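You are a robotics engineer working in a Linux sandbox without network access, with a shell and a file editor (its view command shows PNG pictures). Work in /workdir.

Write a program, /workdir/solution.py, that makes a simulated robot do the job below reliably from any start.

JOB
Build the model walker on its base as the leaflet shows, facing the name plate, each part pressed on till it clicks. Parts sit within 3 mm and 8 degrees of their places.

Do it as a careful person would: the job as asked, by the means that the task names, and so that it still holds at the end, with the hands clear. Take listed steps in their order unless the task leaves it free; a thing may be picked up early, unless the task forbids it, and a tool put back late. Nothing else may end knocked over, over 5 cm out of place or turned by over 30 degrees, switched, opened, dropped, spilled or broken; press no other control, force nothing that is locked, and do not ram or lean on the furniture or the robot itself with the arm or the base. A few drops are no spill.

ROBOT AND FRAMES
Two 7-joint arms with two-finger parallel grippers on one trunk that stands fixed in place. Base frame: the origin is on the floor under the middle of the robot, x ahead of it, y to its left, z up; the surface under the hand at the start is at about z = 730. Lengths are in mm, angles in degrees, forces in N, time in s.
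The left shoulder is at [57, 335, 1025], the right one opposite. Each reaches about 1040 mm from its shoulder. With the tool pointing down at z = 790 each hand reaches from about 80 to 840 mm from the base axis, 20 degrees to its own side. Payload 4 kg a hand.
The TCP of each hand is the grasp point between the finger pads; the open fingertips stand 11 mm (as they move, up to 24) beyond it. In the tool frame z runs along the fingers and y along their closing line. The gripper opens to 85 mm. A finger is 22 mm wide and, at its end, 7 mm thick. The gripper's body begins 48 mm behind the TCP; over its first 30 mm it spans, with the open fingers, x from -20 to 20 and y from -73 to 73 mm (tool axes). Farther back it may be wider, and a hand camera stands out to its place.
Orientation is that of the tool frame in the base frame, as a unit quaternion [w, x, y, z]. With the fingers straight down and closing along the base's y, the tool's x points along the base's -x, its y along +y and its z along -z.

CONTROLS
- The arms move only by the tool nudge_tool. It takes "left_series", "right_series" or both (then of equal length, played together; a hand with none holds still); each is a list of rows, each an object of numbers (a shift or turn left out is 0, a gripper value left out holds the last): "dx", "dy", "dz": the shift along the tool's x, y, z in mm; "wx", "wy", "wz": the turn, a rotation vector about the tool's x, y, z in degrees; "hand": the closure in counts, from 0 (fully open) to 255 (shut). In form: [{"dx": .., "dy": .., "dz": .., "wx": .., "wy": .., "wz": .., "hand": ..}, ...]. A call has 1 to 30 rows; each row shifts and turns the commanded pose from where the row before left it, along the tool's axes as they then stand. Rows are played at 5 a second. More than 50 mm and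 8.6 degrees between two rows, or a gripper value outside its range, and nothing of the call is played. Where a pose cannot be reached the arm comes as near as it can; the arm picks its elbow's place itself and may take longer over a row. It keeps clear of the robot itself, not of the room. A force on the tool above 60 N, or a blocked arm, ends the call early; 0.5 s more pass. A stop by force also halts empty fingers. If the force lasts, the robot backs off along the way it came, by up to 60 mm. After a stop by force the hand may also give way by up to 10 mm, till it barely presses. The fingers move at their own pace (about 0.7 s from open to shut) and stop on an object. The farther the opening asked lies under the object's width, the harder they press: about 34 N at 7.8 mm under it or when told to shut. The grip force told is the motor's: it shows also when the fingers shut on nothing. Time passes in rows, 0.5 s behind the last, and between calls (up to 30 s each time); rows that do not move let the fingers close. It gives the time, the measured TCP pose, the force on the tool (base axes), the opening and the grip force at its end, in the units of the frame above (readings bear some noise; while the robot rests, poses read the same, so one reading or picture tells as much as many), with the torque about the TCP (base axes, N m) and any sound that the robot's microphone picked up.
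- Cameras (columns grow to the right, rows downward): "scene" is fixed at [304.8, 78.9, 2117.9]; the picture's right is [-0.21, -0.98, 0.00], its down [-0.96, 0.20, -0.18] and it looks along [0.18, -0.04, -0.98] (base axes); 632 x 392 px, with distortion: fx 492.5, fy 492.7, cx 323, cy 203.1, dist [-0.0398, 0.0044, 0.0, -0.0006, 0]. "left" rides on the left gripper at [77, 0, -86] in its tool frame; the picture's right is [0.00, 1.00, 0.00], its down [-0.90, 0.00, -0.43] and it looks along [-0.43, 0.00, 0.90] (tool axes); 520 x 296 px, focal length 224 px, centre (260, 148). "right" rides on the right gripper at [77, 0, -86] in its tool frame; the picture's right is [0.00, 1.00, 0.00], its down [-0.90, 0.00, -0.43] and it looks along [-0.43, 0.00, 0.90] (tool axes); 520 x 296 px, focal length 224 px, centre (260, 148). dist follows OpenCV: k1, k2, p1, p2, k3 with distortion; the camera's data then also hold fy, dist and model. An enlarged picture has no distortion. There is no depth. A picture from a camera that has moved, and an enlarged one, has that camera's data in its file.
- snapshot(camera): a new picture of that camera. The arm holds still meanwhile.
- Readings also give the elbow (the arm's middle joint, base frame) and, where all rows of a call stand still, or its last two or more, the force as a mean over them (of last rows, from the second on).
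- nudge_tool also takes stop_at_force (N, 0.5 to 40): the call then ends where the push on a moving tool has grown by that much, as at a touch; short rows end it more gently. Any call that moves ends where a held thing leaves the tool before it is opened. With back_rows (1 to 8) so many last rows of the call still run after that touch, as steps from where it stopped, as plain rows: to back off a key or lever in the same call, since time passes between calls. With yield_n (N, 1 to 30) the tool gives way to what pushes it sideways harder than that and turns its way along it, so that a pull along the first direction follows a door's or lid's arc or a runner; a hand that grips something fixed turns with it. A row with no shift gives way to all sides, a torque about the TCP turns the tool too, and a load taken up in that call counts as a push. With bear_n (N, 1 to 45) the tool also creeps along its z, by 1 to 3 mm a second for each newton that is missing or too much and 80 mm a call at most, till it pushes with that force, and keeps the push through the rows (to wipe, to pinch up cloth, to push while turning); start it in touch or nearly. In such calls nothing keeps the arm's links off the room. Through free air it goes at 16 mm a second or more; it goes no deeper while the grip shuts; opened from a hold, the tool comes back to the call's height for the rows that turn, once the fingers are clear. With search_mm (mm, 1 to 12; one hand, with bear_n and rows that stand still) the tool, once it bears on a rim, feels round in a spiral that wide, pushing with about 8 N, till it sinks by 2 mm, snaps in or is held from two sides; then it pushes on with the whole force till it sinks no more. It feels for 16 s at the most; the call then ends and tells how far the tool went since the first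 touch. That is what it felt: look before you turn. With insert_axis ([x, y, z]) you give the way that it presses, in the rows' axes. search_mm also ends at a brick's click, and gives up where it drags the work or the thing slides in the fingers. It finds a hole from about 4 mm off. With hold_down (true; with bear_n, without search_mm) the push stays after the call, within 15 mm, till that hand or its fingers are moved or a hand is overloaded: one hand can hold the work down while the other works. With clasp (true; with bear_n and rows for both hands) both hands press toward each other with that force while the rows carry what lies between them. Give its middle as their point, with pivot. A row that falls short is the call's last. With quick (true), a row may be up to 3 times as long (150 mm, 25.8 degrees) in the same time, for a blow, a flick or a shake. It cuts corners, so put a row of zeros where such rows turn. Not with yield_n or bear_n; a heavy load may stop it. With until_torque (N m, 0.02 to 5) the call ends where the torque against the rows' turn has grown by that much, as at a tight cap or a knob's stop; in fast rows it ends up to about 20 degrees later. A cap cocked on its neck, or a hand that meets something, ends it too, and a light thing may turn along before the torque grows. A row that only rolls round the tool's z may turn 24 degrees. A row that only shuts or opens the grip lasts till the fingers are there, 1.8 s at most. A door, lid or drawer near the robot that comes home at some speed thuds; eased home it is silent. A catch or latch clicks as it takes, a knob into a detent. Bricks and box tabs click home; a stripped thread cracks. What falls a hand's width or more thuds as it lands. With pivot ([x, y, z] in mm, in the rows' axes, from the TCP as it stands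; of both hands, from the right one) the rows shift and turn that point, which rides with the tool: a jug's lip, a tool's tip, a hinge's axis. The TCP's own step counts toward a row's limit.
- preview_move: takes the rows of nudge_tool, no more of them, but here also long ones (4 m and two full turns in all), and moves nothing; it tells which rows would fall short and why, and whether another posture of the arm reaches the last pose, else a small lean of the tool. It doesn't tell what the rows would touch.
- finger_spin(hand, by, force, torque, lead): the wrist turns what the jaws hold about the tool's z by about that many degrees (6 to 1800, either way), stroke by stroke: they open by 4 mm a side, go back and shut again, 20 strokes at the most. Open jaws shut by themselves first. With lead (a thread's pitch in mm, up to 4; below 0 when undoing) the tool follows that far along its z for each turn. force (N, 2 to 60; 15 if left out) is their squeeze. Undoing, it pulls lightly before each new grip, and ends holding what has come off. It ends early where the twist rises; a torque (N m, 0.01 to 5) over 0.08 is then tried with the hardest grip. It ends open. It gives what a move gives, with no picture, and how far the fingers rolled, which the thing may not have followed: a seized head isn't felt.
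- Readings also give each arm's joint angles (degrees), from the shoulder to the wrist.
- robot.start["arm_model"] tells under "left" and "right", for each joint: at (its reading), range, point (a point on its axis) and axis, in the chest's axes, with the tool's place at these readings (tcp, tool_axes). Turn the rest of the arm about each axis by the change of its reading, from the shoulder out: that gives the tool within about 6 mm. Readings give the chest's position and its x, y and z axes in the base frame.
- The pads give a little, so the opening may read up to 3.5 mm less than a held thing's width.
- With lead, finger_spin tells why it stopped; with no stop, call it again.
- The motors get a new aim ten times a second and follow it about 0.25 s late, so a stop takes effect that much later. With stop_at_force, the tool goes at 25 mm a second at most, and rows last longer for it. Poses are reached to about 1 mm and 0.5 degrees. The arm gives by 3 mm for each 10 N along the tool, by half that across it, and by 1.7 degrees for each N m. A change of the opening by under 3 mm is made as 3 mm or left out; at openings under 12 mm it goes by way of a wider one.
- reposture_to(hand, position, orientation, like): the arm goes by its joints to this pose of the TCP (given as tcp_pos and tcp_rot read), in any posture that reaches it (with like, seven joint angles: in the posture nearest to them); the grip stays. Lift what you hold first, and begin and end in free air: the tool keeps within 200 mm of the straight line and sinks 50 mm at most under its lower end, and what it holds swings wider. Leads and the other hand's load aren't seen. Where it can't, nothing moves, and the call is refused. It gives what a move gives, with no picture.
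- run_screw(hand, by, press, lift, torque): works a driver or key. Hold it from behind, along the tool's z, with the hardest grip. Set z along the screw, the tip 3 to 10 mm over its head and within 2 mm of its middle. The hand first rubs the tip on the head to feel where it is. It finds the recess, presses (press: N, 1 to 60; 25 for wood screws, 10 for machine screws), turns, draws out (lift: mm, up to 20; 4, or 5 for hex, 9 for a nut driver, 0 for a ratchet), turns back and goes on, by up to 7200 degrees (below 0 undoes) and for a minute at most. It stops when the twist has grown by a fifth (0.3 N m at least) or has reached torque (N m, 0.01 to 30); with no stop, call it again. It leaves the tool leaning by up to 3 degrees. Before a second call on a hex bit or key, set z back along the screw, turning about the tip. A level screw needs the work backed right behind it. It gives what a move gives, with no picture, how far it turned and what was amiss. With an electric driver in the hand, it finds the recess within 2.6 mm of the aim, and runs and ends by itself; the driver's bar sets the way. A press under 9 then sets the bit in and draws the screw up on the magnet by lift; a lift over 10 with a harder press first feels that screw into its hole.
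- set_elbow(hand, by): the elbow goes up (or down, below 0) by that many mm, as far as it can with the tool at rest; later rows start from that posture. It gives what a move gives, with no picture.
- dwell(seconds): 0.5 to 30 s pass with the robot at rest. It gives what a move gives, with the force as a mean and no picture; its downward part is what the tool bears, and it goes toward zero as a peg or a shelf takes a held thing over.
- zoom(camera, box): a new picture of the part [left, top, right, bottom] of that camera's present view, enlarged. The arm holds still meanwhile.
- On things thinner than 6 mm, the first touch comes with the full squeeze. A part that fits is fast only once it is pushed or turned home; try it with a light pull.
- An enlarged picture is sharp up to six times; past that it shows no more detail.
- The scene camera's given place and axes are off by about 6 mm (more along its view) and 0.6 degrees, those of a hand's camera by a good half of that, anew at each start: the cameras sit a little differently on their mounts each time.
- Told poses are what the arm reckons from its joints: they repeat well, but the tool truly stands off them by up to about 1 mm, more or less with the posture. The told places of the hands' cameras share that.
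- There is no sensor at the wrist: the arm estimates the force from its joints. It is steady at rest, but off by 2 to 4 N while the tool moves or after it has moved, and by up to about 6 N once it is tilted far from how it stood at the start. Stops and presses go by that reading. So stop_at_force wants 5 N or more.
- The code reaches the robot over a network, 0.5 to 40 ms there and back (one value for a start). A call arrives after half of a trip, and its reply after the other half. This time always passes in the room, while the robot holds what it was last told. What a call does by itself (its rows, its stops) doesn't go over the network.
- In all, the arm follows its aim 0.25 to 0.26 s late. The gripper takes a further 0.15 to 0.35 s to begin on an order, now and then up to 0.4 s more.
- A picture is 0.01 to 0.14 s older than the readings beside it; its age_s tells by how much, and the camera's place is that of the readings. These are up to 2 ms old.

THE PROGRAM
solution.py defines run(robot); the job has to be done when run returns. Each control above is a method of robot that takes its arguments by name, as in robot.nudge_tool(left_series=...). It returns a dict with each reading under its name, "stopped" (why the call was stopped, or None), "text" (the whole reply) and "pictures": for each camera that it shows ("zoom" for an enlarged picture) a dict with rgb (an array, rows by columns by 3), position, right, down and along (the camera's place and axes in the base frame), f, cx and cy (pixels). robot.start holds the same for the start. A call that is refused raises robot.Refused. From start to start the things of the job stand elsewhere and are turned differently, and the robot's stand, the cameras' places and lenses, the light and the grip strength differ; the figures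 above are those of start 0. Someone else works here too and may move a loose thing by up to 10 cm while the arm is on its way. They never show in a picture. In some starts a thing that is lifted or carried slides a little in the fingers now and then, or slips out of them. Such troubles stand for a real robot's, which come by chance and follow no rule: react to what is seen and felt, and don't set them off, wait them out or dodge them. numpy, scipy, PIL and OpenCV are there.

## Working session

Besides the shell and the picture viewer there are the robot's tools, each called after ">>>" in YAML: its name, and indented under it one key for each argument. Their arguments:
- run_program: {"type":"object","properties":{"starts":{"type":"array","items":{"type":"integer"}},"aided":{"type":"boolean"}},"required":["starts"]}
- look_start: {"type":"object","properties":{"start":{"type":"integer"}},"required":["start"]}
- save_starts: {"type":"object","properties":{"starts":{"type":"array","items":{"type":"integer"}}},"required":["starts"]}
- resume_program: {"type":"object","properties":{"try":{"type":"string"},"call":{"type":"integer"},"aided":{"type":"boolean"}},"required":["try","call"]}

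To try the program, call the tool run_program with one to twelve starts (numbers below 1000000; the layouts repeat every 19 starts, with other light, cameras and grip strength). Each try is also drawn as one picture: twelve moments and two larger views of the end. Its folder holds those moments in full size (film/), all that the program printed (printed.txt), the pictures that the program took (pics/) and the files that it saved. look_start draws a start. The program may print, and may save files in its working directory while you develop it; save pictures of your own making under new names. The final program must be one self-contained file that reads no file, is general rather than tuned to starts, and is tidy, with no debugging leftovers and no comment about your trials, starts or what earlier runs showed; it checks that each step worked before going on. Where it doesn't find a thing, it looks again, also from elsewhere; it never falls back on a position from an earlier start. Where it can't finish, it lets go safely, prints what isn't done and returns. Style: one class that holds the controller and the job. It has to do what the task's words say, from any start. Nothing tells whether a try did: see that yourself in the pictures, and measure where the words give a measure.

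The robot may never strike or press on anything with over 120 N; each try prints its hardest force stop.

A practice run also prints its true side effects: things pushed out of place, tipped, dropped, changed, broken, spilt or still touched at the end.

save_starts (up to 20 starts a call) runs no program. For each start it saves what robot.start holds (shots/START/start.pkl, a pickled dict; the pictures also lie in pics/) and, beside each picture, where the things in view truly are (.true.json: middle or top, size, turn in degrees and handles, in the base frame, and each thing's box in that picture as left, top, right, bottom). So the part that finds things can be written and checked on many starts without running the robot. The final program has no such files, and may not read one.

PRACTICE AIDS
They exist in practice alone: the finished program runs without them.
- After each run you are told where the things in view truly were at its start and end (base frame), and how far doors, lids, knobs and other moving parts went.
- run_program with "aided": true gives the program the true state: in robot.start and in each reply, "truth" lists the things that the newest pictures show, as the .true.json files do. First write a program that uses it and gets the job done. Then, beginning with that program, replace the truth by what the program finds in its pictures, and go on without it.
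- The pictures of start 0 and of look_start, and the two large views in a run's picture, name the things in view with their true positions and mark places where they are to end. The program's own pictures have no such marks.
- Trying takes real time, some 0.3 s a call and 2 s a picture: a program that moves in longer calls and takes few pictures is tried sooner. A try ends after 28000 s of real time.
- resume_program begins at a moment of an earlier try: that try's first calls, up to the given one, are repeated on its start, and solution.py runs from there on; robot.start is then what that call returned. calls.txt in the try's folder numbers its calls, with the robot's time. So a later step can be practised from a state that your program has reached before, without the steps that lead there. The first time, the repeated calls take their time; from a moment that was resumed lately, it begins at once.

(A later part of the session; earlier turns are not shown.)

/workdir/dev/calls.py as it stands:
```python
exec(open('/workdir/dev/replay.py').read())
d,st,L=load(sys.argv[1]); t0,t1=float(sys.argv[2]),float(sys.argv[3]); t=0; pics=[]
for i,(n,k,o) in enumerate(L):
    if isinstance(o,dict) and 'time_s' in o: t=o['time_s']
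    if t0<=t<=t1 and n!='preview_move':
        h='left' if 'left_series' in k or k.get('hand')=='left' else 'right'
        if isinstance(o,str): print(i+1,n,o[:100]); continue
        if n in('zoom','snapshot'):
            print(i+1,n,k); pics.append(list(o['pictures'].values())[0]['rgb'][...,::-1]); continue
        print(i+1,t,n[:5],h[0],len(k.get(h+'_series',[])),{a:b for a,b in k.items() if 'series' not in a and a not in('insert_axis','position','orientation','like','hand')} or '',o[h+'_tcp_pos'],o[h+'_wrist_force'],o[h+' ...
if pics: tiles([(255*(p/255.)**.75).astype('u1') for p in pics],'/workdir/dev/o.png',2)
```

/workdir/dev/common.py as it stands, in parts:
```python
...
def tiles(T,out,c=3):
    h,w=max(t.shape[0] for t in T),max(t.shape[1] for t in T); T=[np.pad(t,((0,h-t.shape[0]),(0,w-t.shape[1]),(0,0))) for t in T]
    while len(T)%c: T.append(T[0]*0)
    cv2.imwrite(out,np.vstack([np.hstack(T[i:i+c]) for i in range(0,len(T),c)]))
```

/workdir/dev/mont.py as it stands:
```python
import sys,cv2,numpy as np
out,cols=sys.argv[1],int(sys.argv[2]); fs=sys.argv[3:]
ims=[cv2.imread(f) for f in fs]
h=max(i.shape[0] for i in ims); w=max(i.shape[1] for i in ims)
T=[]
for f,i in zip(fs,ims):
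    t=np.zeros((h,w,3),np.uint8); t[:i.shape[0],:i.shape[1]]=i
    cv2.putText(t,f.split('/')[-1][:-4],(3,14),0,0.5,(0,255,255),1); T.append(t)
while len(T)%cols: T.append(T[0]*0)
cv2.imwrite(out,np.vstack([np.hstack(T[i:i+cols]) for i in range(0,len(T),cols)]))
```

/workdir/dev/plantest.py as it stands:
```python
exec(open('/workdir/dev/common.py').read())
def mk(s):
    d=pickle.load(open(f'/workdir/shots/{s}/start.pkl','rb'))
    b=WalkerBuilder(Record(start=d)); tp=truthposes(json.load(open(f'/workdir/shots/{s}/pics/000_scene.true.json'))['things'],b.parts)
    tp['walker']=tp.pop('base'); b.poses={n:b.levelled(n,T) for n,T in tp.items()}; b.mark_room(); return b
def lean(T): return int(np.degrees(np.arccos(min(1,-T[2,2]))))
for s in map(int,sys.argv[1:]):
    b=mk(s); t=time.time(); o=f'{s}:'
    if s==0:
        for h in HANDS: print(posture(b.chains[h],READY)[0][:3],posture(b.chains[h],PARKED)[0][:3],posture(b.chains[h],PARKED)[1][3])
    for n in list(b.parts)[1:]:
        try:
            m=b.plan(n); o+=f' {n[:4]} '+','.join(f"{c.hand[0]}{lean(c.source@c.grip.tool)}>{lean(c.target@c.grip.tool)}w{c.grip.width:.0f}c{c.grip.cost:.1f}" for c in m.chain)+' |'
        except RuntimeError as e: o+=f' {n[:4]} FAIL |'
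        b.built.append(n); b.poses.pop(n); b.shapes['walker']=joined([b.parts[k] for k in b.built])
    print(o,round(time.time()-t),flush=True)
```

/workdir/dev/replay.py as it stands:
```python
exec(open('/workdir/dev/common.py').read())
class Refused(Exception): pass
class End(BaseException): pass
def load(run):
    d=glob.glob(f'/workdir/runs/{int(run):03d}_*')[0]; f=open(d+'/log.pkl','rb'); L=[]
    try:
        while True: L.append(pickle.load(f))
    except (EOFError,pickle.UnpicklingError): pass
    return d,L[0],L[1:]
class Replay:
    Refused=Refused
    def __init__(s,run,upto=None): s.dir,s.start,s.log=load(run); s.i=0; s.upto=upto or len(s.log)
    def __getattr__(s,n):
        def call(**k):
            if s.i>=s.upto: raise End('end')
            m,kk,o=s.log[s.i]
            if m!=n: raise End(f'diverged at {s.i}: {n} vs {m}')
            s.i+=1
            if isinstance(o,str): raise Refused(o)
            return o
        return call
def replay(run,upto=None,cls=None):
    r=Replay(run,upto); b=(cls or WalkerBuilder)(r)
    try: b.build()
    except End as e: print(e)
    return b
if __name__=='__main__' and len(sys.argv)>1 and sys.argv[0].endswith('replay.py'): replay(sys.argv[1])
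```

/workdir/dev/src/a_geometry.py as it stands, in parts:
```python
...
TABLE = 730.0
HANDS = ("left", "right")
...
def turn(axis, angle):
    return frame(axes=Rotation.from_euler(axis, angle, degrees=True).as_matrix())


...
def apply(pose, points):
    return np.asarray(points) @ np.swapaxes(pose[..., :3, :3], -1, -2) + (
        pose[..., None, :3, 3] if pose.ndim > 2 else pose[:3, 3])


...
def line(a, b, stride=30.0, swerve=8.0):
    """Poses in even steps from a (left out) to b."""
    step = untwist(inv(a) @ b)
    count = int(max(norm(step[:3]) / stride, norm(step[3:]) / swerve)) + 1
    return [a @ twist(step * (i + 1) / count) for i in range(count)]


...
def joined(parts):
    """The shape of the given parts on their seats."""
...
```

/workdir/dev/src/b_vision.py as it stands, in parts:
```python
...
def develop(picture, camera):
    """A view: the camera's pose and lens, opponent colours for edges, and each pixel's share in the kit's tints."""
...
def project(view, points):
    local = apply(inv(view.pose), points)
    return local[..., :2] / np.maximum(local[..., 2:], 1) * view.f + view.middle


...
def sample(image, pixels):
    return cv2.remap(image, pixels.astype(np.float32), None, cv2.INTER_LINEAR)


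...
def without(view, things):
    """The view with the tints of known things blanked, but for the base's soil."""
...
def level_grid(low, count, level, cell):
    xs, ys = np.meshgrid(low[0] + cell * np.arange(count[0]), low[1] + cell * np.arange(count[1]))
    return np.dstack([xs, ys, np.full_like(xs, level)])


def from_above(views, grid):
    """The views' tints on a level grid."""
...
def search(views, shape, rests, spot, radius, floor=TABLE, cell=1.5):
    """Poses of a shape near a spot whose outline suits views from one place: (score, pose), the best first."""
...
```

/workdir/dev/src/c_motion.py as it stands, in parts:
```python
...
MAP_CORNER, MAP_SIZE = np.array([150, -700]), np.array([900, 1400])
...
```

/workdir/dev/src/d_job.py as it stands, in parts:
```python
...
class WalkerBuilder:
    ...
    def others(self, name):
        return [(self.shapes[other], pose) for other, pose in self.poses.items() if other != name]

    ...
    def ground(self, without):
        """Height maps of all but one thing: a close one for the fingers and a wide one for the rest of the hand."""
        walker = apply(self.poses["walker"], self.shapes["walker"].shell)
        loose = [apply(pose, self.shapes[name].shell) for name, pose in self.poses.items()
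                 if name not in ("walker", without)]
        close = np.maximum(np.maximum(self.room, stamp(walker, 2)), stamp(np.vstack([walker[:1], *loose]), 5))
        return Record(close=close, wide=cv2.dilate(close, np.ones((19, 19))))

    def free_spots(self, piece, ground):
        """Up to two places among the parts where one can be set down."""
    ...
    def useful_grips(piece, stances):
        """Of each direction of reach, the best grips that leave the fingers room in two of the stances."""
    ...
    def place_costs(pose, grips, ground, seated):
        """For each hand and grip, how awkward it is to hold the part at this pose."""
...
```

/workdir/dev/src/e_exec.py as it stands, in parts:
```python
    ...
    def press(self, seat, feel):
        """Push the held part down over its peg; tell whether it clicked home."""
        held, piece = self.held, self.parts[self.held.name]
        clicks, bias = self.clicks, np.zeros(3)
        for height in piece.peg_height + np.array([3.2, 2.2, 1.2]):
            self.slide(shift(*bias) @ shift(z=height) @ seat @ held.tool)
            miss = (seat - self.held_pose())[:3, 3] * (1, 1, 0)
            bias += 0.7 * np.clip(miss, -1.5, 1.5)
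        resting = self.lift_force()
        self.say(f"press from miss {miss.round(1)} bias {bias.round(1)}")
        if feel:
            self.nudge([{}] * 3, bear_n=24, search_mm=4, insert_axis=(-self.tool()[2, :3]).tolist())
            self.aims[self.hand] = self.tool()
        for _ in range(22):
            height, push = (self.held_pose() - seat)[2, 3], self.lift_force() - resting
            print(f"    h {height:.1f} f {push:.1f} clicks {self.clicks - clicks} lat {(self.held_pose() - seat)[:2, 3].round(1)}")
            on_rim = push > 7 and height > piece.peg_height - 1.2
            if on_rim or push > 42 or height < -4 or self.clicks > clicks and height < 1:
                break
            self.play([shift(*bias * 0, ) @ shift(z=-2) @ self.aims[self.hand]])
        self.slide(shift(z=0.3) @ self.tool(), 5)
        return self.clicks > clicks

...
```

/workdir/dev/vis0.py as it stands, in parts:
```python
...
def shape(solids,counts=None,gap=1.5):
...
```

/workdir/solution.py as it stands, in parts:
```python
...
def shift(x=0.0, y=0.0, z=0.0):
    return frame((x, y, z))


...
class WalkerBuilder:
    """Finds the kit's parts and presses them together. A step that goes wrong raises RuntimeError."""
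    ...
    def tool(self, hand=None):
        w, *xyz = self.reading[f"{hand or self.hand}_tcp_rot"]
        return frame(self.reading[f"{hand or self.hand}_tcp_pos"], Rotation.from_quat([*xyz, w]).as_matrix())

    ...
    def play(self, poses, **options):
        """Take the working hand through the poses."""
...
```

View /workdir/dev/o.png

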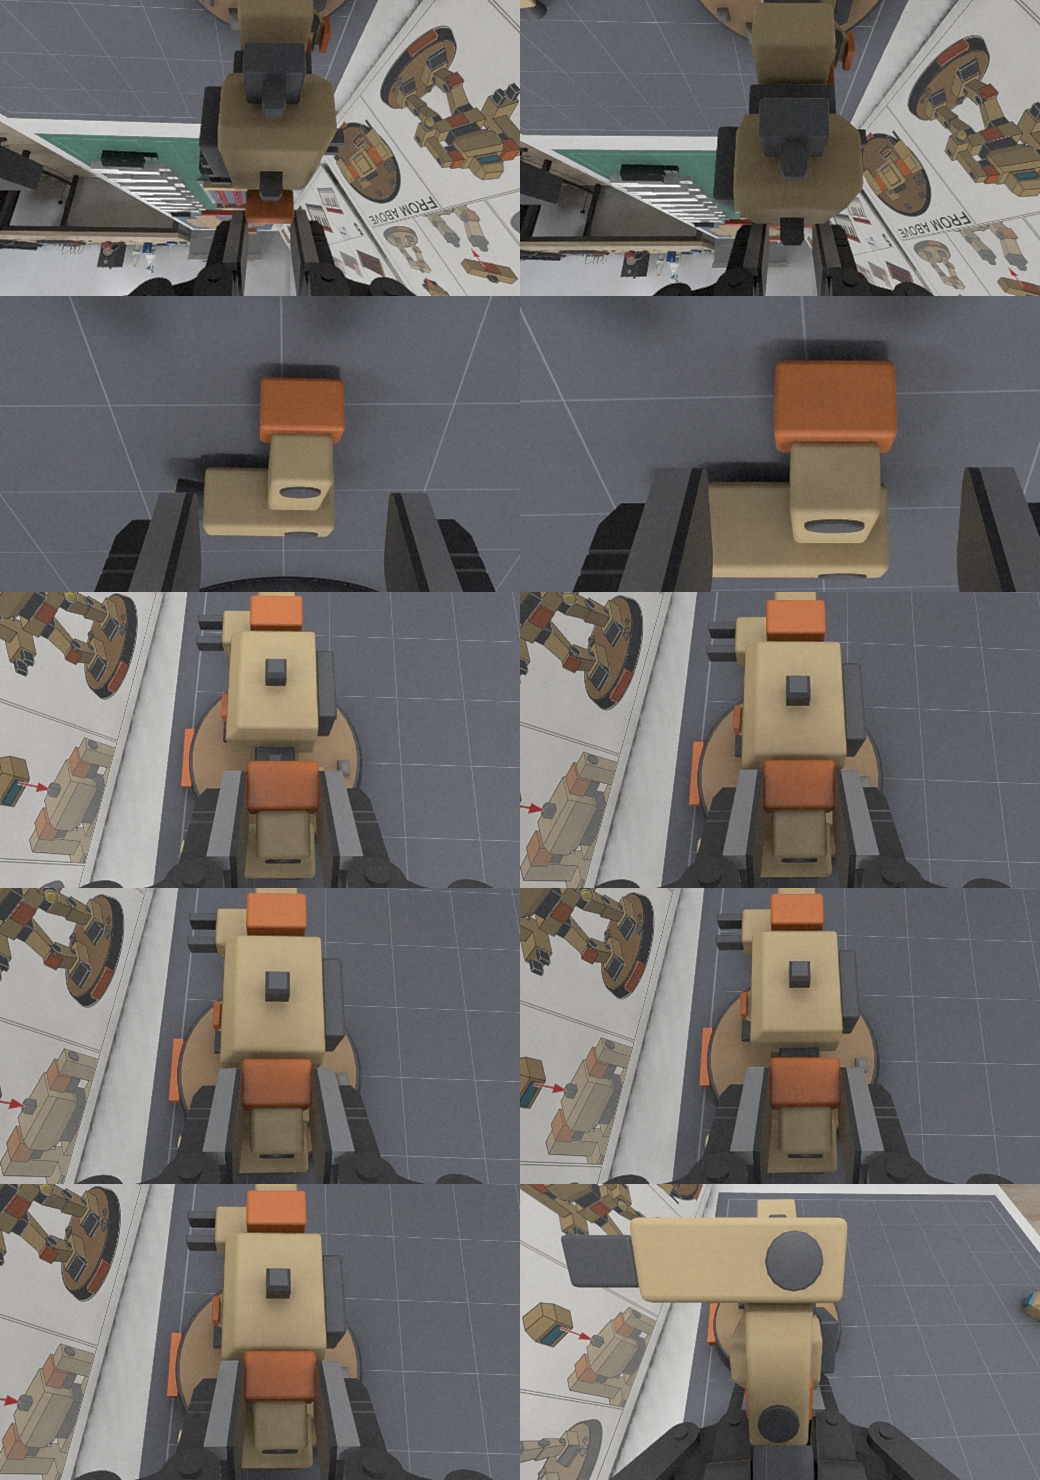

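```bash
cd /workdir/runs/012_start2; python3 /workdir/dev/calls.py 12 197 228 | cut -c1-150; python3 - <<'E'
exec(open('/workdir/dev/replay.py').read())
d,st,L=load(12)
for n,k,o in L:
    if 'search_mm' in k: print(k, o['text'][:420].replace('\n',' | '),'\n')
print(json.load(open('/workdir/shots/2/pics/000_scene.true.json'))['things'][0])
E
```

```text
140 197.2 nudge l 1  [680.3, 69.6, 852.0] [-0.8, 2.4, 1.8] [-0.32, -0.17, 0.05] 62.0  
141 zoom {'camera': 'left', 'box': [156, 108, 363, 225]}
142 198.2 nudge l 1  [681.1, 70.9, 851.0] [-0.9, 1.1, 0.5] [-0.2, -0.28, -0.03] 62.0  
143 198.9 nudge l 1  [681.0, 70.9, 849.4] [-1.3, 1.3, 0.3] [-0.18, -0.21, 0.03] 62.0  
144 199.6 nudge l 1  [681.5, 69.9, 848.5] [-2.1, 0.8, 1.2] [-0.05, -0.41, 0.12] 62.0  
145 200.4 nudge l 1  [681.7, 70.4, 848.3] [-1.8, 0.8, 2.2] [-0.07, -0.34, 0.11] 62.0  
146 201.1 nudge l 1  [681.8, 70.2, 848.2] [-2.7, 1.2, 4.9] [-0.08, -0.42, 0.13] 62.0  
147 201.8 nudge l 1  [682.2, 70.3, 848.0] [-3.7, 1.6, 7.4] [-0.03, -0.44, 0.14] 62.0  
148 202.5 nudge l 1  [682.2, 70.2, 847.9] [-3.5, 1.8, 9.3] [0.0, -0.47, 0.15] 62.0  
149 203.6 nudge l 2  [681.6, 70.3, 848.8] [-1.4, 1.5, 0.4] [-0.24, -0.17, 0.07] 62.0  
150 zoom {'camera': 'left', 'box': [157, 109, 362, 225]}
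151 204.7 nudge l 2  [680.5, 70.0, 854.2] [-1.6, 0.8, -0.5] [-0.05, -0.2, -0.22] 62.0  
152 205.7 nudge l 2  [680.9, 70.4, 864.4] [0.0, 1.9, -0.9] [-0.32, -0.09, -0.03] 62.0  
153 zoom {'camera': 'left', 'box': [157, 108, 362, 225]}
154 206.8 nudge l 2  [680.4, 69.9, 855.4] [-1.0, 1.8, -1.3] [-0.27, -0.23, -0.04] 62.0  
155 207.5 nudge l 1  [680.3, 69.9, 852.3] [-1.0, 1.4, -1.4] [-0.11, -0.39, 0.1] 62.0  
156 zoom {'camera': 'left', 'box': [156, 108, 363, 225]}
157 208.4 nudge l 1  [681.2, 70.3, 851.2] [-0.7, 0.8, -2.0] [-0.13, -0.22, -0.08] 62.0  
158 209.2 nudge l 1  [681.1, 70.4, 849.5] [-0.4, 1.5, -1.0] [-0.26, -0.07, -0.02] 62.0  
159 209.9 nudge l 1  [681.2, 71.6, 848.6] [-0.3, 0.9, -1.2] [-0.19, -0.14, 0.13] 62.0  
160 217.0 nudge l 3 {'bear_n': 24, 'search_mm': 4} [682.2, 68.9, 840.4] [-0.1, 2.1, -0.7] [-0.02, 0.09, -0.07] 62.0  stopped in row 3 (left hand): it 
161 217.7 nudge l 1  [682.5, 68.6, 840.4] [-1.7, 2.9, 2.2] [-0.06, 0.03, -0.1] 62.0  
162 218.4 nudge l 1  [682.5, 68.6, 840.4] [-2.4, 3.1, 4.4] [-0.04, 0.04, -0.11] 62.0  
163 219.2 nudge l 1  [682.7, 68.6, 840.4] [-3.3, 3.6, 6.9] [-0.03, 0.06, -0.12] 62.0  
164 219.9 nudge l 1  [682.6, 68.8, 840.3] [-4.5, 4.1, 9.5] [-0.04, 0.05, -0.12] 62.0  
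165 220.6 nudge l 1  [682.7, 68.8, 840.3] [-5.4, 4.7, 12.1] [-0.03, 0.08, -0.13] 62.0  
166 221.3 nudge l 1  [682.9, 68.9, 840.3] [-6.5, 5.2, 14.5] [-0.01, 0.07, -0.13] 62.0  
167 222.1 nudge l 1  [682.9, 68.9, 840.2] [-5.9, 5.1, 16.7] [0.05, 0.06, -0.12] 62.0  
168 222.8 nudge l 1  [683.1, 68.9, 840.1] [-6.6, 5.5, 19.0] [0.12, 0.08, -0.13] 62.0 snap 
169 223.5 nudge l 1  [683.4, 69.0, 840.1] [-7.6, 6.2, 21.5] [0.19, 0.1, -0.14] 62.0  
170 224.2 nudge l 1  [683.9, 69.1, 839.6] [-7.9, 6.5, 23.3] [0.21, 0.11, -0.14] 62.0  
171 225.0 nudge l 1  [684.0, 69.1, 838.9] [-7.7, 6.5, 24.3] [0.24, 0.05, -0.13] 62.0  
172 225.7 nudge l 1  [684.4, 69.1, 838.5] [-8.6, 7.0, 25.8] [0.23, -0.01, -0.15] 62.0  
173 226.4 nudge l 1  [685.0, 69.2, 838.3] [-10.3, 7.9, 28.4] [0.17, -0.05, -0.14] 62.0  
174 227.9 nudge l 5  [684.8, 69.7, 838.3] [-3.6, 2.3, 0.2] [0.1, -0.27, -0.05] 62.0  
175 zoom {'camera': 'left', 'box': [164, 117, 354, 226]}
{'left_series': [{}, {}, {}], 'bear_n': 24, 'search_mm': 4, 'insert_axis': [-0.2694836554793856, -0.007971325648270761, 0.962971971241571]} time_s: 217.0 | left_tcp_pos: [682.2, 68.9, 840.4] | left_tcp_rot: [0.01, 0.988, 0.025, 0.151] | left_wrist_force: [-0.1, 2.1, -0.7] | left_mean force: [-1.48, 2.6, 7.02] | left_moment: [-0.02, 0.09, -0.07] | left_finger_gap: 62.0 | left_gripper_force: 35.3 | left_joint angles: [15.7, 51.5, -20.4, 71.1, 31.9, 47.0, -49.0] | left_elbow: [377.0, 246.9, 1288.9] | right_tcp_pos: [430.4, -470.7, 991.8] | right_tcp_rot: [0.002, 0.763, 0.646, 0. 

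{'left_series': [{}, {}, {}], 'bear_n': 24, 'search_mm': 4, 'insert_axis': [-0.24729498305959086, 0.014182156635551793, 0.9688364453233175]} time_s: 265.2 | left_tcp_pos: [688.6, 74.8, 876.7] | left_tcp_rot: [0.089, 0.716, -0.686, 0.098] | left_wrist_force: [-0.8, 0.9, -0.5] | left_mean force: [-0.77, 2.31, 7.64] | left_moment: [-0.19, -0.24, 0.1] | left_finger_gap: 43.3 | left_gripper_force: 35.9 | left_joint angles: [-1.6, 64.5, -54.2, 50.0, 35.5, 72.9, 53.0] | left_elbow: [437.1, 348.0, 1211.1] | right_tcp_pos: [430.8, -470.8, 991.8] | right_tcp_rot: [0.002, 0.763, 0.646, 0 

{'left_series': [{}, {}, {}], 'bear_n': 24, 'search_mm': 4, 'insert_axis': [-0.6962658593856901, -0.03210879516110832, 0.717065463069592]} time_s: 374.7 | left_tcp_pos: [691.6, 155.1, 806.5] | left_tcp_rot: [-0.323, -0.631, 0.638, -0.301] | left_wrist_force: [1.8, 2.0, 3.9] | left_mean force: [-0.9, 5.24, 11.07] | left_moment: [-0.07, -0.37, 0.21] | left_finger_gap: 21.8 | left_gripper_force: 36.2 | left_joint angles: [-27.7, 85.1, -68.9, 56.0, 18.8, 63.3, 86.2] | left_elbow: [426.0, 533.1, 1067.0] | right_tcp_pos: [430.7, -470.8, 991.9] | right_tcp_rot: [0.002, 0.763, 0.646 

{'name': 'model base', 'centre': [691.0, 70.0, 741.0], 'size': [124.0, 124.0, 23.0], 'yaw': 92.0, 'tilt': 0, 'foot_top_z': [730.0, 753.0], 'box': [286, 139, 335, 188]}
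```

View /workdir/dev/o.png

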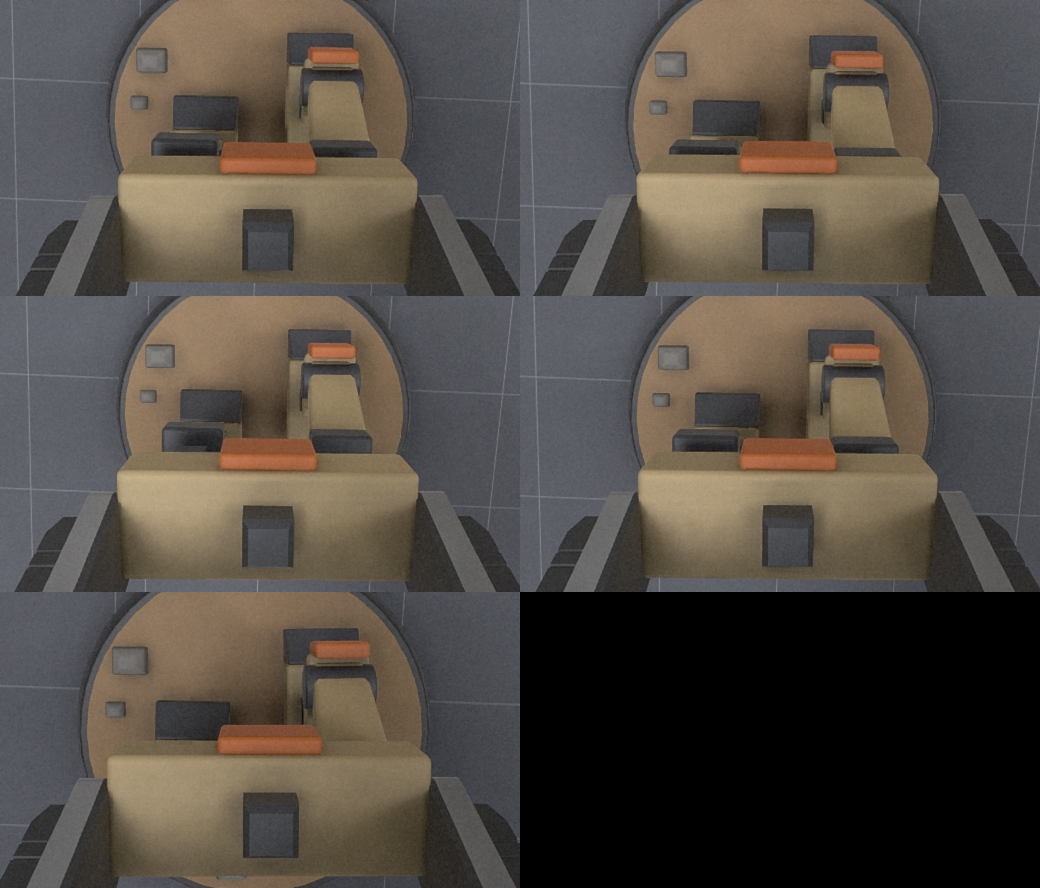

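```bash
cd /workdir/runs/012_start2; python3 - <<'E'
exec(open('/workdir/dev/replay.py').read())
d,st,L=load(12)
for n,k,o in L:
    if 'search_mm' in k: print(o['stopped'],'|',[ (a,o[a]) for a in o if not a.startswith(('left','right','text','pict','chest','stopped'))],'\n')
E
sed -n '138,143p;260,266p' calls.txt | cut -c1-200
cat > /workdir/dev/probe_pop.py <<'E'
def run(robot):
    b=WalkerBuilder.__new__(WalkerBuilder); b.robot=robot; b.reading=robot.start; b.hand='left'; b.aims={'left':b.tool()}; b.held=None; b.clicks=0
    o=''
    for i in range(24):
        b.play([shift(z=-1.5)@b.aims['left']]); r=b.reading
        print(r['left_tcp_pos'],r['left_wrist_force'],r['left_moment'],r.get('heard',''))
        if r.get('heard'): break
E
cd /workdir/dev; cat src/[a-z]_*.py probe_pop.py > ../solution.py
```

```text
stopped in row 3 (left hand): it sank and bears again, or is held from two sides; the commanded pose is now the measured one | [('time_s', 217.0), ('the left tool went since the first touch', [0.3, -2.2, -7.7])] 

stopped in row 3 (left hand): it sank and bears again, or is held from two sides; the commanded pose is now the measured one | [('time_s', 265.2), ('the left tool went since the first touch', [1.0, 1.1, -6.9]), ('heard', 'snap')] 

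None | [('time_s', 374.7), ('the left tool went since the first touch', [1.2, 35.9, -82.5]), ('heard', 'pop')] 

138 195.4 s zoom
139 196.5 s nudge_tool
140 197.2 s nudge_tool
141 197.3 s zoom
142 198.2 s nudge_tool
143 198.9 s nudge_tool
260 321.8 s nudge_tool
261 322.5 s nudge_tool
262 323.2 s nudge_tool
263 324.5 s nudge_tool
264 324.5 s zoom
265 326.4 s nudge_tool
266 327.4 s nudge_tool
```

>>> resume_program:
  try: "012_start2"
  call: 263

```text
start 2: the program ran to its end; ended at 337 s after 17 calls; force stops 0; side effects: walker arm claw is still touched; walker torso is still touched; picture: runs/013_start2/film.png
truly, at the start (base frame, mm): model base middle [691.0, 70.0, 741.0], turned 92.0 degrees; bent model leg middle [433.0, -26.0, 740.0], turned 173.0 degrees; straight model leg middle [685.0, 200.0, 740.0], turned 152.0 degrees; model hip block middle [731.0, 310.0, 742.0], turned 115.0 degrees; model torso middle [554.0, 144.0, 755.0], turned 52.0 degrees; claw arm middle [500.0, 276.0, 745.0], turned 76.0 degrees; lamp arm middle [516.0, 62.0, 742.0], turned -3.0 degrees; model head middle [421.0, 54.0, 740.0], turned 45.0 degrees; blue plug middle [546.0, 365.0, 736.0], turned -90.0 degrees; blue patch lead middle [454.0, 386.0, 733.0]; black piano key middle [477.0, -246.0, 744.0], turned -93.0 degrees; black piano key middle [637.0, -231.0, 744.0], turned -93.0 degrees; blue plug middle [546.0, 407.0, 736.0], turned -90.0 degrees; black piano key middle [627.0, -273.0, 744.0], turned -86.0 degrees; yellow plug middle [546.0, 457.0, 736.0], turned -90.0 degrees; a piano key middle [459.0, -298.0, 738.0], turned -92.0 degrees
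truly, at the end (base frame, mm): model base middle [691.0, 70.0, 741.0], turned 92.0 degrees; bent model leg middle [705.0, 51.0, 784.0], turned 90.0 degrees; straight model leg middle [681.0, 92.0, 784.0], turned 91.0 degrees; model hip block middle [693.0, 73.0, 827.0], turned 91.0 degrees; model torso middle [689.0, 61.0, 860.0], turned 91.0 degrees; claw arm middle [706.0, 24.0, 833.0], turned 91.0 degrees; lamp arm middle [516.0, 62.0, 742.0], turned -3.0 degrees; model head middle [421.0, 54.0, 740.0], turned 45.0 degrees; model walker leaflet middle [889.0, 13.0, 863.0], turned -96.0 degrees; f piano key middle [459.0, -454.0, 738.0], turned -92.0 degrees; low c piano key middle [459.0, -506.0, 738.0], turned -87.0 degrees; high c piano key middle [459.0, -402.0, 738.0], turned -87.0 degrees; d piano key middle [459.0, -350.0, 738.0], turned -89.0 degrees; black piano key middle [637.0, -231.0, 744.0], turned -93.0 degrees; a piano key middle [459.0, -298.0, 738.0], turned -92.0 degrees; keybed frame middle [639.0, -480.0, 747.0], turned -90.0 degrees
[691.7, 43.2, 887.8] [0.0, 0.9, 0.2] [-0.24, 0.02, 0.09] 
[691.7, 43.0, 887.6] [-0.3, 0.9, 2.8] [-0.26, 0.04, 0.08] 
[691.8, 42.7, 887.4] [-0.6, 0.9, 4.1] [-0.25, 0.05, 0.09] 
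[692.0, 42.6, 887.0] [-0.8, 0.8, 5.2] [-0.27, 0.05, 0.03] 
[692.3, 41.5, 886.0] [0.2, -0.3, 6.3] [-0.21, -0.25, 0.17] 
[692.3, 41.0, 885.6] [-1.3, -0.7, 8.4] [-0.1, -0.01, 0.29] 
[691.9, 40.3, 884.8] [-1.4, -2.1, 7.9] [-0.22, -0.48, 0.31] 
[691.9, 40.0, 884.1] [-0.6, -2.6, 9.5] [-0.28, -0.26, 0.28] 
[692.0, 39.0, 883.4] [-0.5, -1.0, 13.0] [-0.48, 0.41, 0.01] 
[692.3, 38.7, 883.5] [-2.8, -2.2, 15.1] [0.02, 0.08, 0.19] 
[692.0, 38.1, 882.9] [-2.8, -1.8, 15.0] [0.0, 0.01, 0.22] 
[691.6, 38.0, 882.7] [-1.5, -2.6, 16.9] [-0.03, -0.01, 0.16] 
[692.0, 37.6, 882.4] [-2.8, -2.5, 19.7] [0.13, 0.14, 0.28] 
[691.7, 37.0, 882.4] [-3.1, -1.7, 20.5] [0.15, 0.08, 0.14] 
[692.0, 36.8, 882.2] [-2.3, -2.2, 21.2] [-0.04, 0.43, 0.16] 
[691.7, 36.1, 881.3] [-3.8, -2.1, 23.8] [0.03, 0.21, 0.21] 
[691.7, 34.3, 880.1] [-1.1, -5.5, 22.2] [-0.12, 0.49, -0.01] pop
```

```bash
cat > /workdir/dev/probe_pop.py <<'E'
def run(robot):
    b=WalkerBuilder.__new__(WalkerBuilder); b.robot=robot; b.reading=robot.start; b.hand='left'; b.aims={'left':b.tool()}; b.held=None; b.clicks=0
    b.aims['left']=shift(z=-5)@b.aims['left']
    for i in range(18):
        b.play([shift(z=-2)@b.aims['left']]); r=b.reading
        print(r['left_tcp_pos'],r['left_wrist_force'],r.get('heard',''))
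        if r['left_wrist_force'][2]>40: break
E
cd /workdir/dev; cat src/[a-z]_*.py probe_pop.py > ../solution.py; python3 calls.py 12 248 254 | cut -c1-120
```

```text
192 248.2 nudge l 1  [690.0, 74.0, 890.3] [-0.6, 0.6, -0.5] [-0.11, -0.12, 0.17] 43.3  
193 zoom {'camera': 'left', 'box': [122, 106, 395, 262]}
194 249.2 nudge l 1  [690.1, 74.7, 888.5] [-0.8, 0.6, -1.6] [-0.1, -0.32, 0.14] 43.3  
195 249.9 nudge l 1  [689.7, 74.6, 888.6] [-1.8, 1.3, -1.5] [-0.25, -0.22, 0.07] 43.3  
196 250.6 nudge l 1  [689.5, 74.0, 886.8] [-1.4, 1.6, -1.2] [-0.19, -0.21, 0.23] 43.3  
197 251.3 nudge l 1  [689.6, 73.8, 886.4] [-1.4, 1.6, 1.0] [-0.3, -0.27, 0.19] 43.3  
198 252.1 nudge l 1  [689.5, 73.7, 886.5] [-1.5, 1.7, 4.1] [-0.24, -0.08, 0.1] 43.3  
199 252.8 nudge l 1  [689.7, 73.4, 886.4] [-1.9, 2.2, 6.4] [-0.25, -0.11, 0.11] 43.3  
200 253.7 nudge l 2  [689.6, 74.3, 886.3] [-1.7, 1.0, -0.5] [-0.36, -0.22, 0.14] 43.3  
201 zoom {'camera': 'left', 'box': [122, 106, 396, 262]}
```

>>> resume_program:
  try: "012_start2"
  call: 148

```text
start 2: the program ran to its end; ended at 216 s after 18 calls; force stops 0; side effects: walker hips is still touched; picture: runs/014_start2/film.png
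truly, at the start (base frame, mm): model base middle [691.0, 70.0, 741.0], turned 92.0 degrees; bent model leg middle [433.0, -26.0, 740.0], turned 173.0 degrees; straight model leg middle [685.0, 200.0, 740.0], turned 152.0 degrees; model hip block middle [731.0, 310.0, 742.0], turned 115.0 degrees; model torso middle [554.0, 144.0, 755.0], turned 52.0 degrees; claw arm middle [500.0, 276.0, 745.0], turned 76.0 degrees; lamp arm middle [516.0, 62.0, 742.0], turned -3.0 degrees; model head middle [421.0, 54.0, 740.0], turned 45.0 degrees; blue plug middle [546.0, 365.0, 736.0], turned -90.0 degrees; blue patch lead middle [454.0, 386.0, 733.0]; black piano key middle [477.0, -246.0, 744.0], turned -93.0 degrees; black piano key middle [637.0, -231.0, 744.0], turned -93.0 degrees; blue plug middle [546.0, 407.0, 736.0], turned -90.0 degrees; black piano key middle [627.0, -273.0, 744.0], turned -86.0 degrees; yellow plug middle [546.0, 457.0, 736.0], turned -90.0 degrees; a piano key middle [459.0, -298.0, 738.0], turned -92.0 degrees
truly, at the end (base frame, mm): model base middle [691.0, 70.0, 741.0], turned 92.0 degrees; bent model leg middle [705.0, 49.0, 783.0], turned 92.0 degrees; straight model leg middle [680.0, 91.0, 783.0], turned 91.0 degrees; model hip block middle [693.0, 69.0, 826.0], turned 92.0 degrees; model torso middle [554.0, 144.0, 755.0], turned 52.0 degrees; claw arm middle [500.0, 276.0, 745.0], turned 76.0 degrees; lamp arm middle [516.0, 62.0, 742.0], turned -3.0 degrees; model head middle [421.0, 54.0, 740.0], turned 45.0 degrees; model walker leaflet middle [889.0, 13.0, 863.0], turned -96.0 degrees; f piano key middle [459.0, -454.0, 738.0], turned -92.0 degrees; low c piano key middle [459.0, -506.0, 738.0], turned -87.0 degrees; high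 c piano key middle [459.0, -402.0, 738.0], turned -87.0 degrees; d piano key middle [459.0, -350.0, 738.0], turned -89.0 degrees; a piano key middle [459.0, -298.0, 738.0], turned -92.0 degrees; black piano key middle [637.0, -231.0, 744.0], turned -93.0 degrees; keybed frame middle [639.0, -480.0, 747.0], turned -90.0 degrees
[682.6, 69.6, 847.8] [-4.4, 2.0, 11.7] 
[682.6, 69.4, 847.9] [-5.5, 2.5, 14.2] 
[682.7, 69.4, 847.8] [-5.4, 2.2, 16.4] 
[682.9, 69.4, 847.8] [-5.8, 2.3, 17.4] 
[683.1, 69.3, 847.7] [-6.9, 2.8, 20.0] 
[682.5, 70.1, 839.2] [-3.7, 2.2, 13.1] snap
[682.6, 70.0, 839.2] [-4.1, 2.5, 15.2] 
[682.6, 69.8, 839.1] [-5.2, 3.0, 17.7] 
[682.7, 69.7, 839.1] [-6.3, 3.5, 20.3] 
[682.8, 69.6, 839.1] [-7.5, 4.0, 23.0] 
[683.0, 69.2, 839.0] [-8.1, 4.7, 24.7] 
[683.4, 69.3, 838.7] [-8.9, 4.4, 27.5] 
[683.4, 69.3, 838.6] [-8.3, 4.3, 28.5] 
[683.5, 69.3, 838.5] [-9.5, 5.0, 30.9] 
[684.1, 69.5, 835.4] [-9.2, 5.8, 30.0] 
[684.2, 69.4, 835.3] [-9.2, 6.5, 31.8] 
[684.5, 69.5, 834.3] [-8.4, 6.0, 32.5] 
[685.5, 69.3, 829.4] [-6.0, 6.6, 29.8]
```

```bash
cd /workdir/dev; cat > pdbg.py <<'E'
import sys; args=sys.argv[1:]; sys.argv=sys.argv[:1]
exec(open('/workdir/dev/plantest.py').read())
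for a in args:
    s,name=a.split(':'); b=mk(int(s))
    for n in list(b.parts)[1:]:
        if n.startswith(name): break
        b.built.append(n); b.poses.pop(n); b.shapes['walker']=joined([b.parts[k] for k in b.built])
    piece=b.parts[n]; ground=b.ground(n); now=b.poses[n]; seat=b.poses['walker']@piece.seat
    print(a,'at',apply(now,piece.centre),'z axis',now[:3,2],'seat',seat[:3,3],'bounds',b.bounds)
    print(' others',{k:apply(p,b.shapes[k].centre)[:2].round().tolist() for k,p in b.poses.items()})
    flat=np.full(MAP_SIZE,TABLE,np.float32); rests=piece.rests
    grips=b.useful_grips(piece,[(now,ground.close),(seat,ground.close),*[(shift(500,0,TABLE)@r,flat) for r in rests]])
    c=b.place_costs(now,grips,ground,False); cs=b.place_costs(seat,grips,ground,True)
    print(' grips',len(grips),'now',np.isfinite(c).sum(1),'seat',np.isfinite(cs).sum(1),'spots',b.free_spots(piece,ground),'rests',[r[2,:3] for r in rests])
    for h,i in zip(*np.nonzero(np.isfinite(c))):
        g=grips[i]; print('   ',HANDS[h],'w',g.width,'lean',lean(now@g.tool),'z in part',g.tool[:3,2],'cost',round(c[h,i],1)) if i%2==0 and len(args)==1 else 0
E
python3 pdbg.py 1:bent 3:lamp 6:str 7:str 14:bent
```

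```text
1:bent at [750.05  51.82 741.03] z axis [-0.03  1.   -0.06] seat [628.4 -40.8 744. ] bounds (array([ 402.18, -255.69]), array([769.54, 217.61]))
 others {'bent leg': [750.0, 52.0], 'straight leg': [441.0, -81.0], 'hip': [701.0, 161.0], 'torso': [579.0, -225.0], 'claw arm': [485.0, -222.0], 'lamp arm': [514.0, 186.0], 'head': [597.0, 173.0], 'walker': [625.0, -17.0]}
 grips 104 now [0 0] seat [34 34] spots [array([485,  51]), array([ 540, -124])] rests [array([ 1.  ,  0.  , -0.06]), array([0., 0., 1.]), array([ 0.  , -1.  ,  0.03]), array([ 0.  ,  1.  , -0.06]), array([-1.  ,  0.  , -0.06])]
3:lamp at [733.74 -31.36 743.05] z axis [0.08 0.95 0.31] seat [615.07 114.69 858.  ] bounds (array([ 372.31, -237.06]), array([789.26, 154.99]))
 others {'lamp arm': [734.0, -31.0], 'head': [432.0, -190.0], 'walker': [606.0, 84.0]}
 grips 226 now [0 0] seat [28 12] spots [array([540, -57]), array([458,  44])] rests [array([0.95, 0.  , 0.31]), array([ 0.  , -1.  , -0.04]), array([0., 0., 1.]), array([-0.16,  0.  , -0.99]), array([-0.26,  0.8 , -0.54]), array([-0.99,  0.  , -0.14])]
6:str at [732.67 128.82 741.05] z axis [-0.22 -0.97 -0.06] seat [618.86  88.33 744.  ] bounds (array([ 412.03, -132.81]), array([757.51, 313.44]))
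 others {'straight leg': [733.0, 129.0], 'hip': [486.0, 158.0], 'torso': [640.0, -110.0], 'claw arm': [480.0, 257.0], 'lamp arm': [617.0, 271.0], 'head': [740.0, 296.0], 'walker': [610.0, 111.0]}
 grips 128 now [0 0] seat [48 34] spots [array([540, -28]), array([672, -12])] rests [array([ 1.  ,  0.  , -0.06]), array([0., 0., 1.]), array([ 0.  , -0.93, -0.36]), array([ 0.  ,  1.  , -0.03]), array([-1.  ,  0.  , -0.06])]
7:str at [711.4  148.19 741.05] z axis [ 0.42 -0.9  -0.06] seat [594.71 -15.69 744.  ] bounds (array([ 394.35, -185.24]), array([745.53, 242.97]))
 others {'straight leg': [711.0, 148.0], 'hip': [624.0, 220.0], 'torso': [701.0, -142.0], 'claw arm': [438.0, -10.0], 'lamp arm': [428.0, 161.0], 'head': [430.0, -84.0], 'walker': [578.0, 2.0]}
 grips 130 now [0 0] seat [38 44] spots [array([ 522, -132]), array([543, 137])] rests [array([ 1.  ,  0.  , -0.06]), array([0., 0., 1.]), array([ 0.  , -0.93, -0.36]), array([ 0.  ,  1.  , -0.03]), array([-1.  ,  0.  , -0.06])]
14:bent at [546.61 284.25 741.03] z axis [-0.26 -0.96 -0.06] seat [720.42 -40.12 744.  ] bounds (array([437.86, -79.09]), array([789.09, 316.06]))
 others {'bent leg': [547.0, 284.0], 'straight leg': [743.0, 203.0], 'hip': [453.0, 16.0], 'torso': [626.0, 129.0], 'claw arm': [551.0, -29.0], 'lamp arm': [472.0, 261.0], 'head': [638.0, 229.0], 'walker': [727.0, -17.0]}
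 grips 104 now [0 0] seat [21 23] spots [array([495, 137]), array([561, 262])] rests [array([ 1.  ,  0.  , -0.06]), array([0., 0., 1.]), array([ 0.  , -1.  ,  0.03]), array([ 0.  ,  1.  , -0.06]), array([-1.  ,  0.  , -0.06])]
```

```bash
cd /workdir/dev; cat > t1.py <<'E'
import sys; sys.argv=sys.argv[:1]
exec(open('/workdir/dev/plantest.py').read())
ims=[]
for s in range(19):
    b=mk(s); th=[]
    for c in ('scene','left','right'): th+=json.load(open(f'/workdir/shots/{s}/pics/000_{c}.true.json'))['things']
    lf=[t for t in th if 'walker leaflet' in t['name']]
    P=np.vstack([apply(p,b.shapes[k].corners) for k,p in b.poses.items()])
    if lf:
        t=lf[0]; n=turn('z',t['yaw']+90)[:3,0]
        print(s,t['centre'],t['size'],t['yaw'],t['tilt'],t['foot_top_z'],'gap to centre',round((np.array(t['centre'])@n-(P@n).max())),'maxx',P[:,0].max().round(), 'y',P[:,1].min().round(),P[:,1].max().round())
    else: print(s,'none',P[:,0].max().round())
E
python3 t1.py; ls /workdir/runs/010_start20/ /workdir/runs/010_start20/pics
```

```text
0 none 845.0
1 none 770.0
2 none 754.0
3 none 789.0
4 none 747.0
5 none 736.0
6 none 758.0
7 none 746.0
8 none 794.0
9 none 781.0
10 none 775.0
11 none 778.0
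12 none 795.0
13 none 859.0
14 none 789.0
15 none 811.0
16 none 784.0
17 none 826.0
18 none 850.0
/workdir/runs/010_start20/:
calls.txt
film
film.png
pics
printed.txt
solution.py
survey.pkl

/workdir/runs/010_start20/pics:
000_left.json
000_left.png
000_right.json
000_right.png
000_scene.json
000_scene.png
002_zoom.json
002_zoom.png
003_zoom.json
003_zoom.png
```

```bash
cd /workdir/dev; python3 mont.py o.png 3 ../shots/{0,1,3,6,7,13,14,17,18}/pics/000_scene.png; python3 - <<'E'
import cv2
a=cv2.imread('/workdir/dev/o.png'); print(a.shape)
E
```

```text
(1176, 1896, 3)
```

View /workdir/dev/o.png

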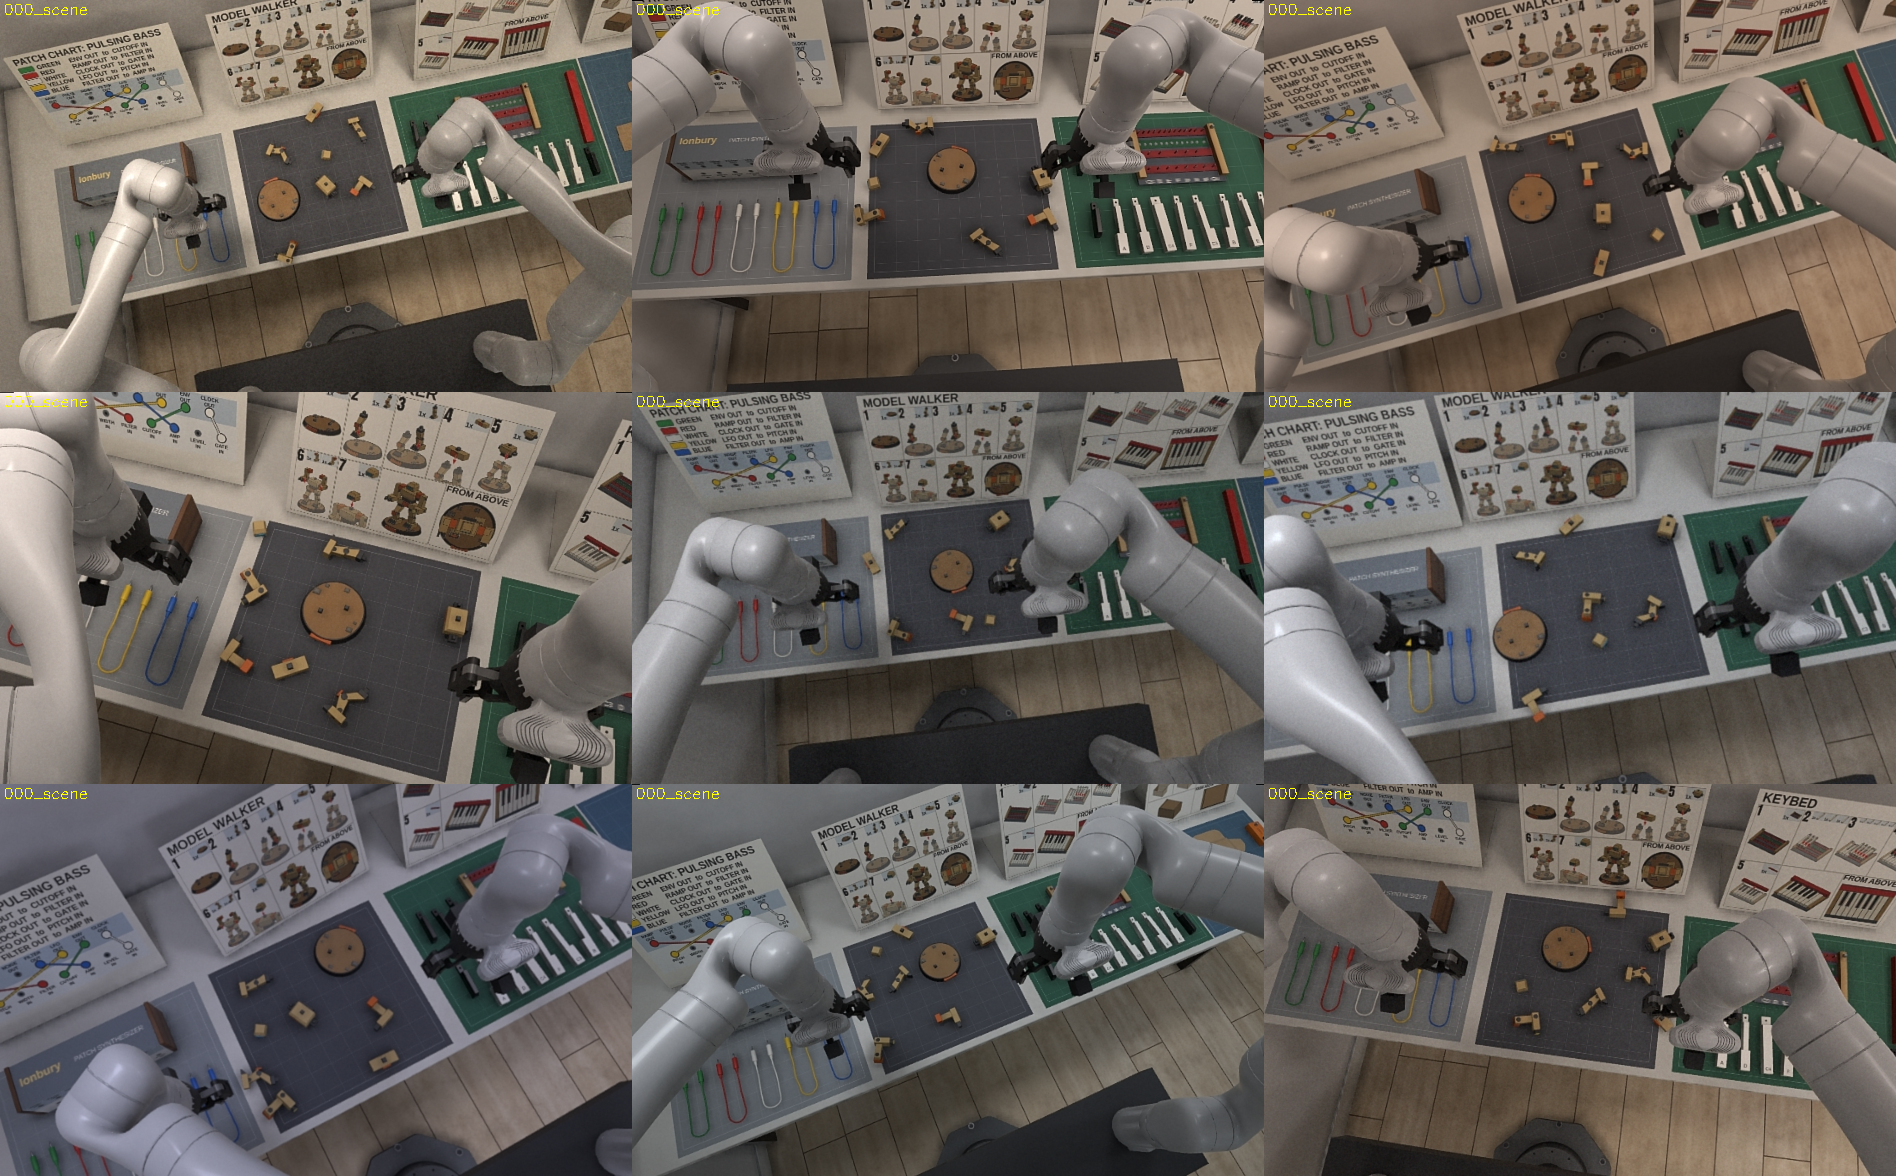

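```bash
cd /workdir/dev; cat > t2.py <<'E'
import sys; sys.argv=sys.argv[:1]
exec(open('/workdir/dev/plantest.py').read())
def leaflet(views, things):
    points = np.vstack([apply(pose, shape.corners) for shape, pose in things])[:, :2]
    middle = (points.min(0) + points.max(0)) / 2
    grid = level_grid(middle + (120, -230), (130, 230), TABLE, 2.0)
    printed = (from_above([without(view, things) for view in views], grid) @ (1, 1, 1, 0) > 0.3)
    for sh,p in things:
        if len(sh.rests)==1: printed &= norm(grid[...,:2]-p[:2,3],axis=2)>70
    printed = cv2.morphologyEx(printed.astype(np.uint8), cv2.MORPH_OPEN, np.ones((3, 3))) > 0
    xs, ys = grid[printed][:, :2].T
    mid=(ys.min()+ys.max())/2
    lines = [(np.percentile(xs - slope * (ys - mid), 0.3), slope) for slope in np.arange(-0.2, 0.2, 0.01)]
    return (*max(lines), mid, grid, printed)
T=[]
for s in range(19):
    b=mk(s); d=b.robot.start; pic=d['pictures']['scene']
    v=develop(pic,b.cameras['scene'])
    # remove camera offset using the base
    f=search([v],b.shapes['walker'],[np.eye(4)],b.poses['walker'][:2,3],30)[0][1]; e=shift(*(b.poses['walker']-f)[:2,3]); v.pose=e@v.pose
    a,sl,mid,grid,pr=leaflet([v],b.others(None))
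    g=level_grid(grid[0,0,:2],(260,460),TABLE,1.0); im=(255*(np.clip(sample(v.rgb,project(v,g)),0,255)/255)**.7).astype('u1')[...,::-1].copy()
    im[::2,::2][pr]=(255,0,255)
    for off,c in ((0,(0,255,0)),(-25,(0,0,255))):
        p=[(int(a+off+sl*(y-mid)-g[0,0,0]),int(y-g[0,0,1])) for y in (g[0,0,1],g[-1,0,1])]; cv2.line(im,*p,c,1)
    im=np.ascontiguousarray(im.transpose(1,0,2)[::-1,::-1][40:]); cv2.putText(im,f'{s} {a:.0f} {sl:.2f}',(5,15),0,.5,(0,255,255)); T.append(im)
tiles(T,'o.png',4)
E
python3 t2.py
```

```text
(no output)
```

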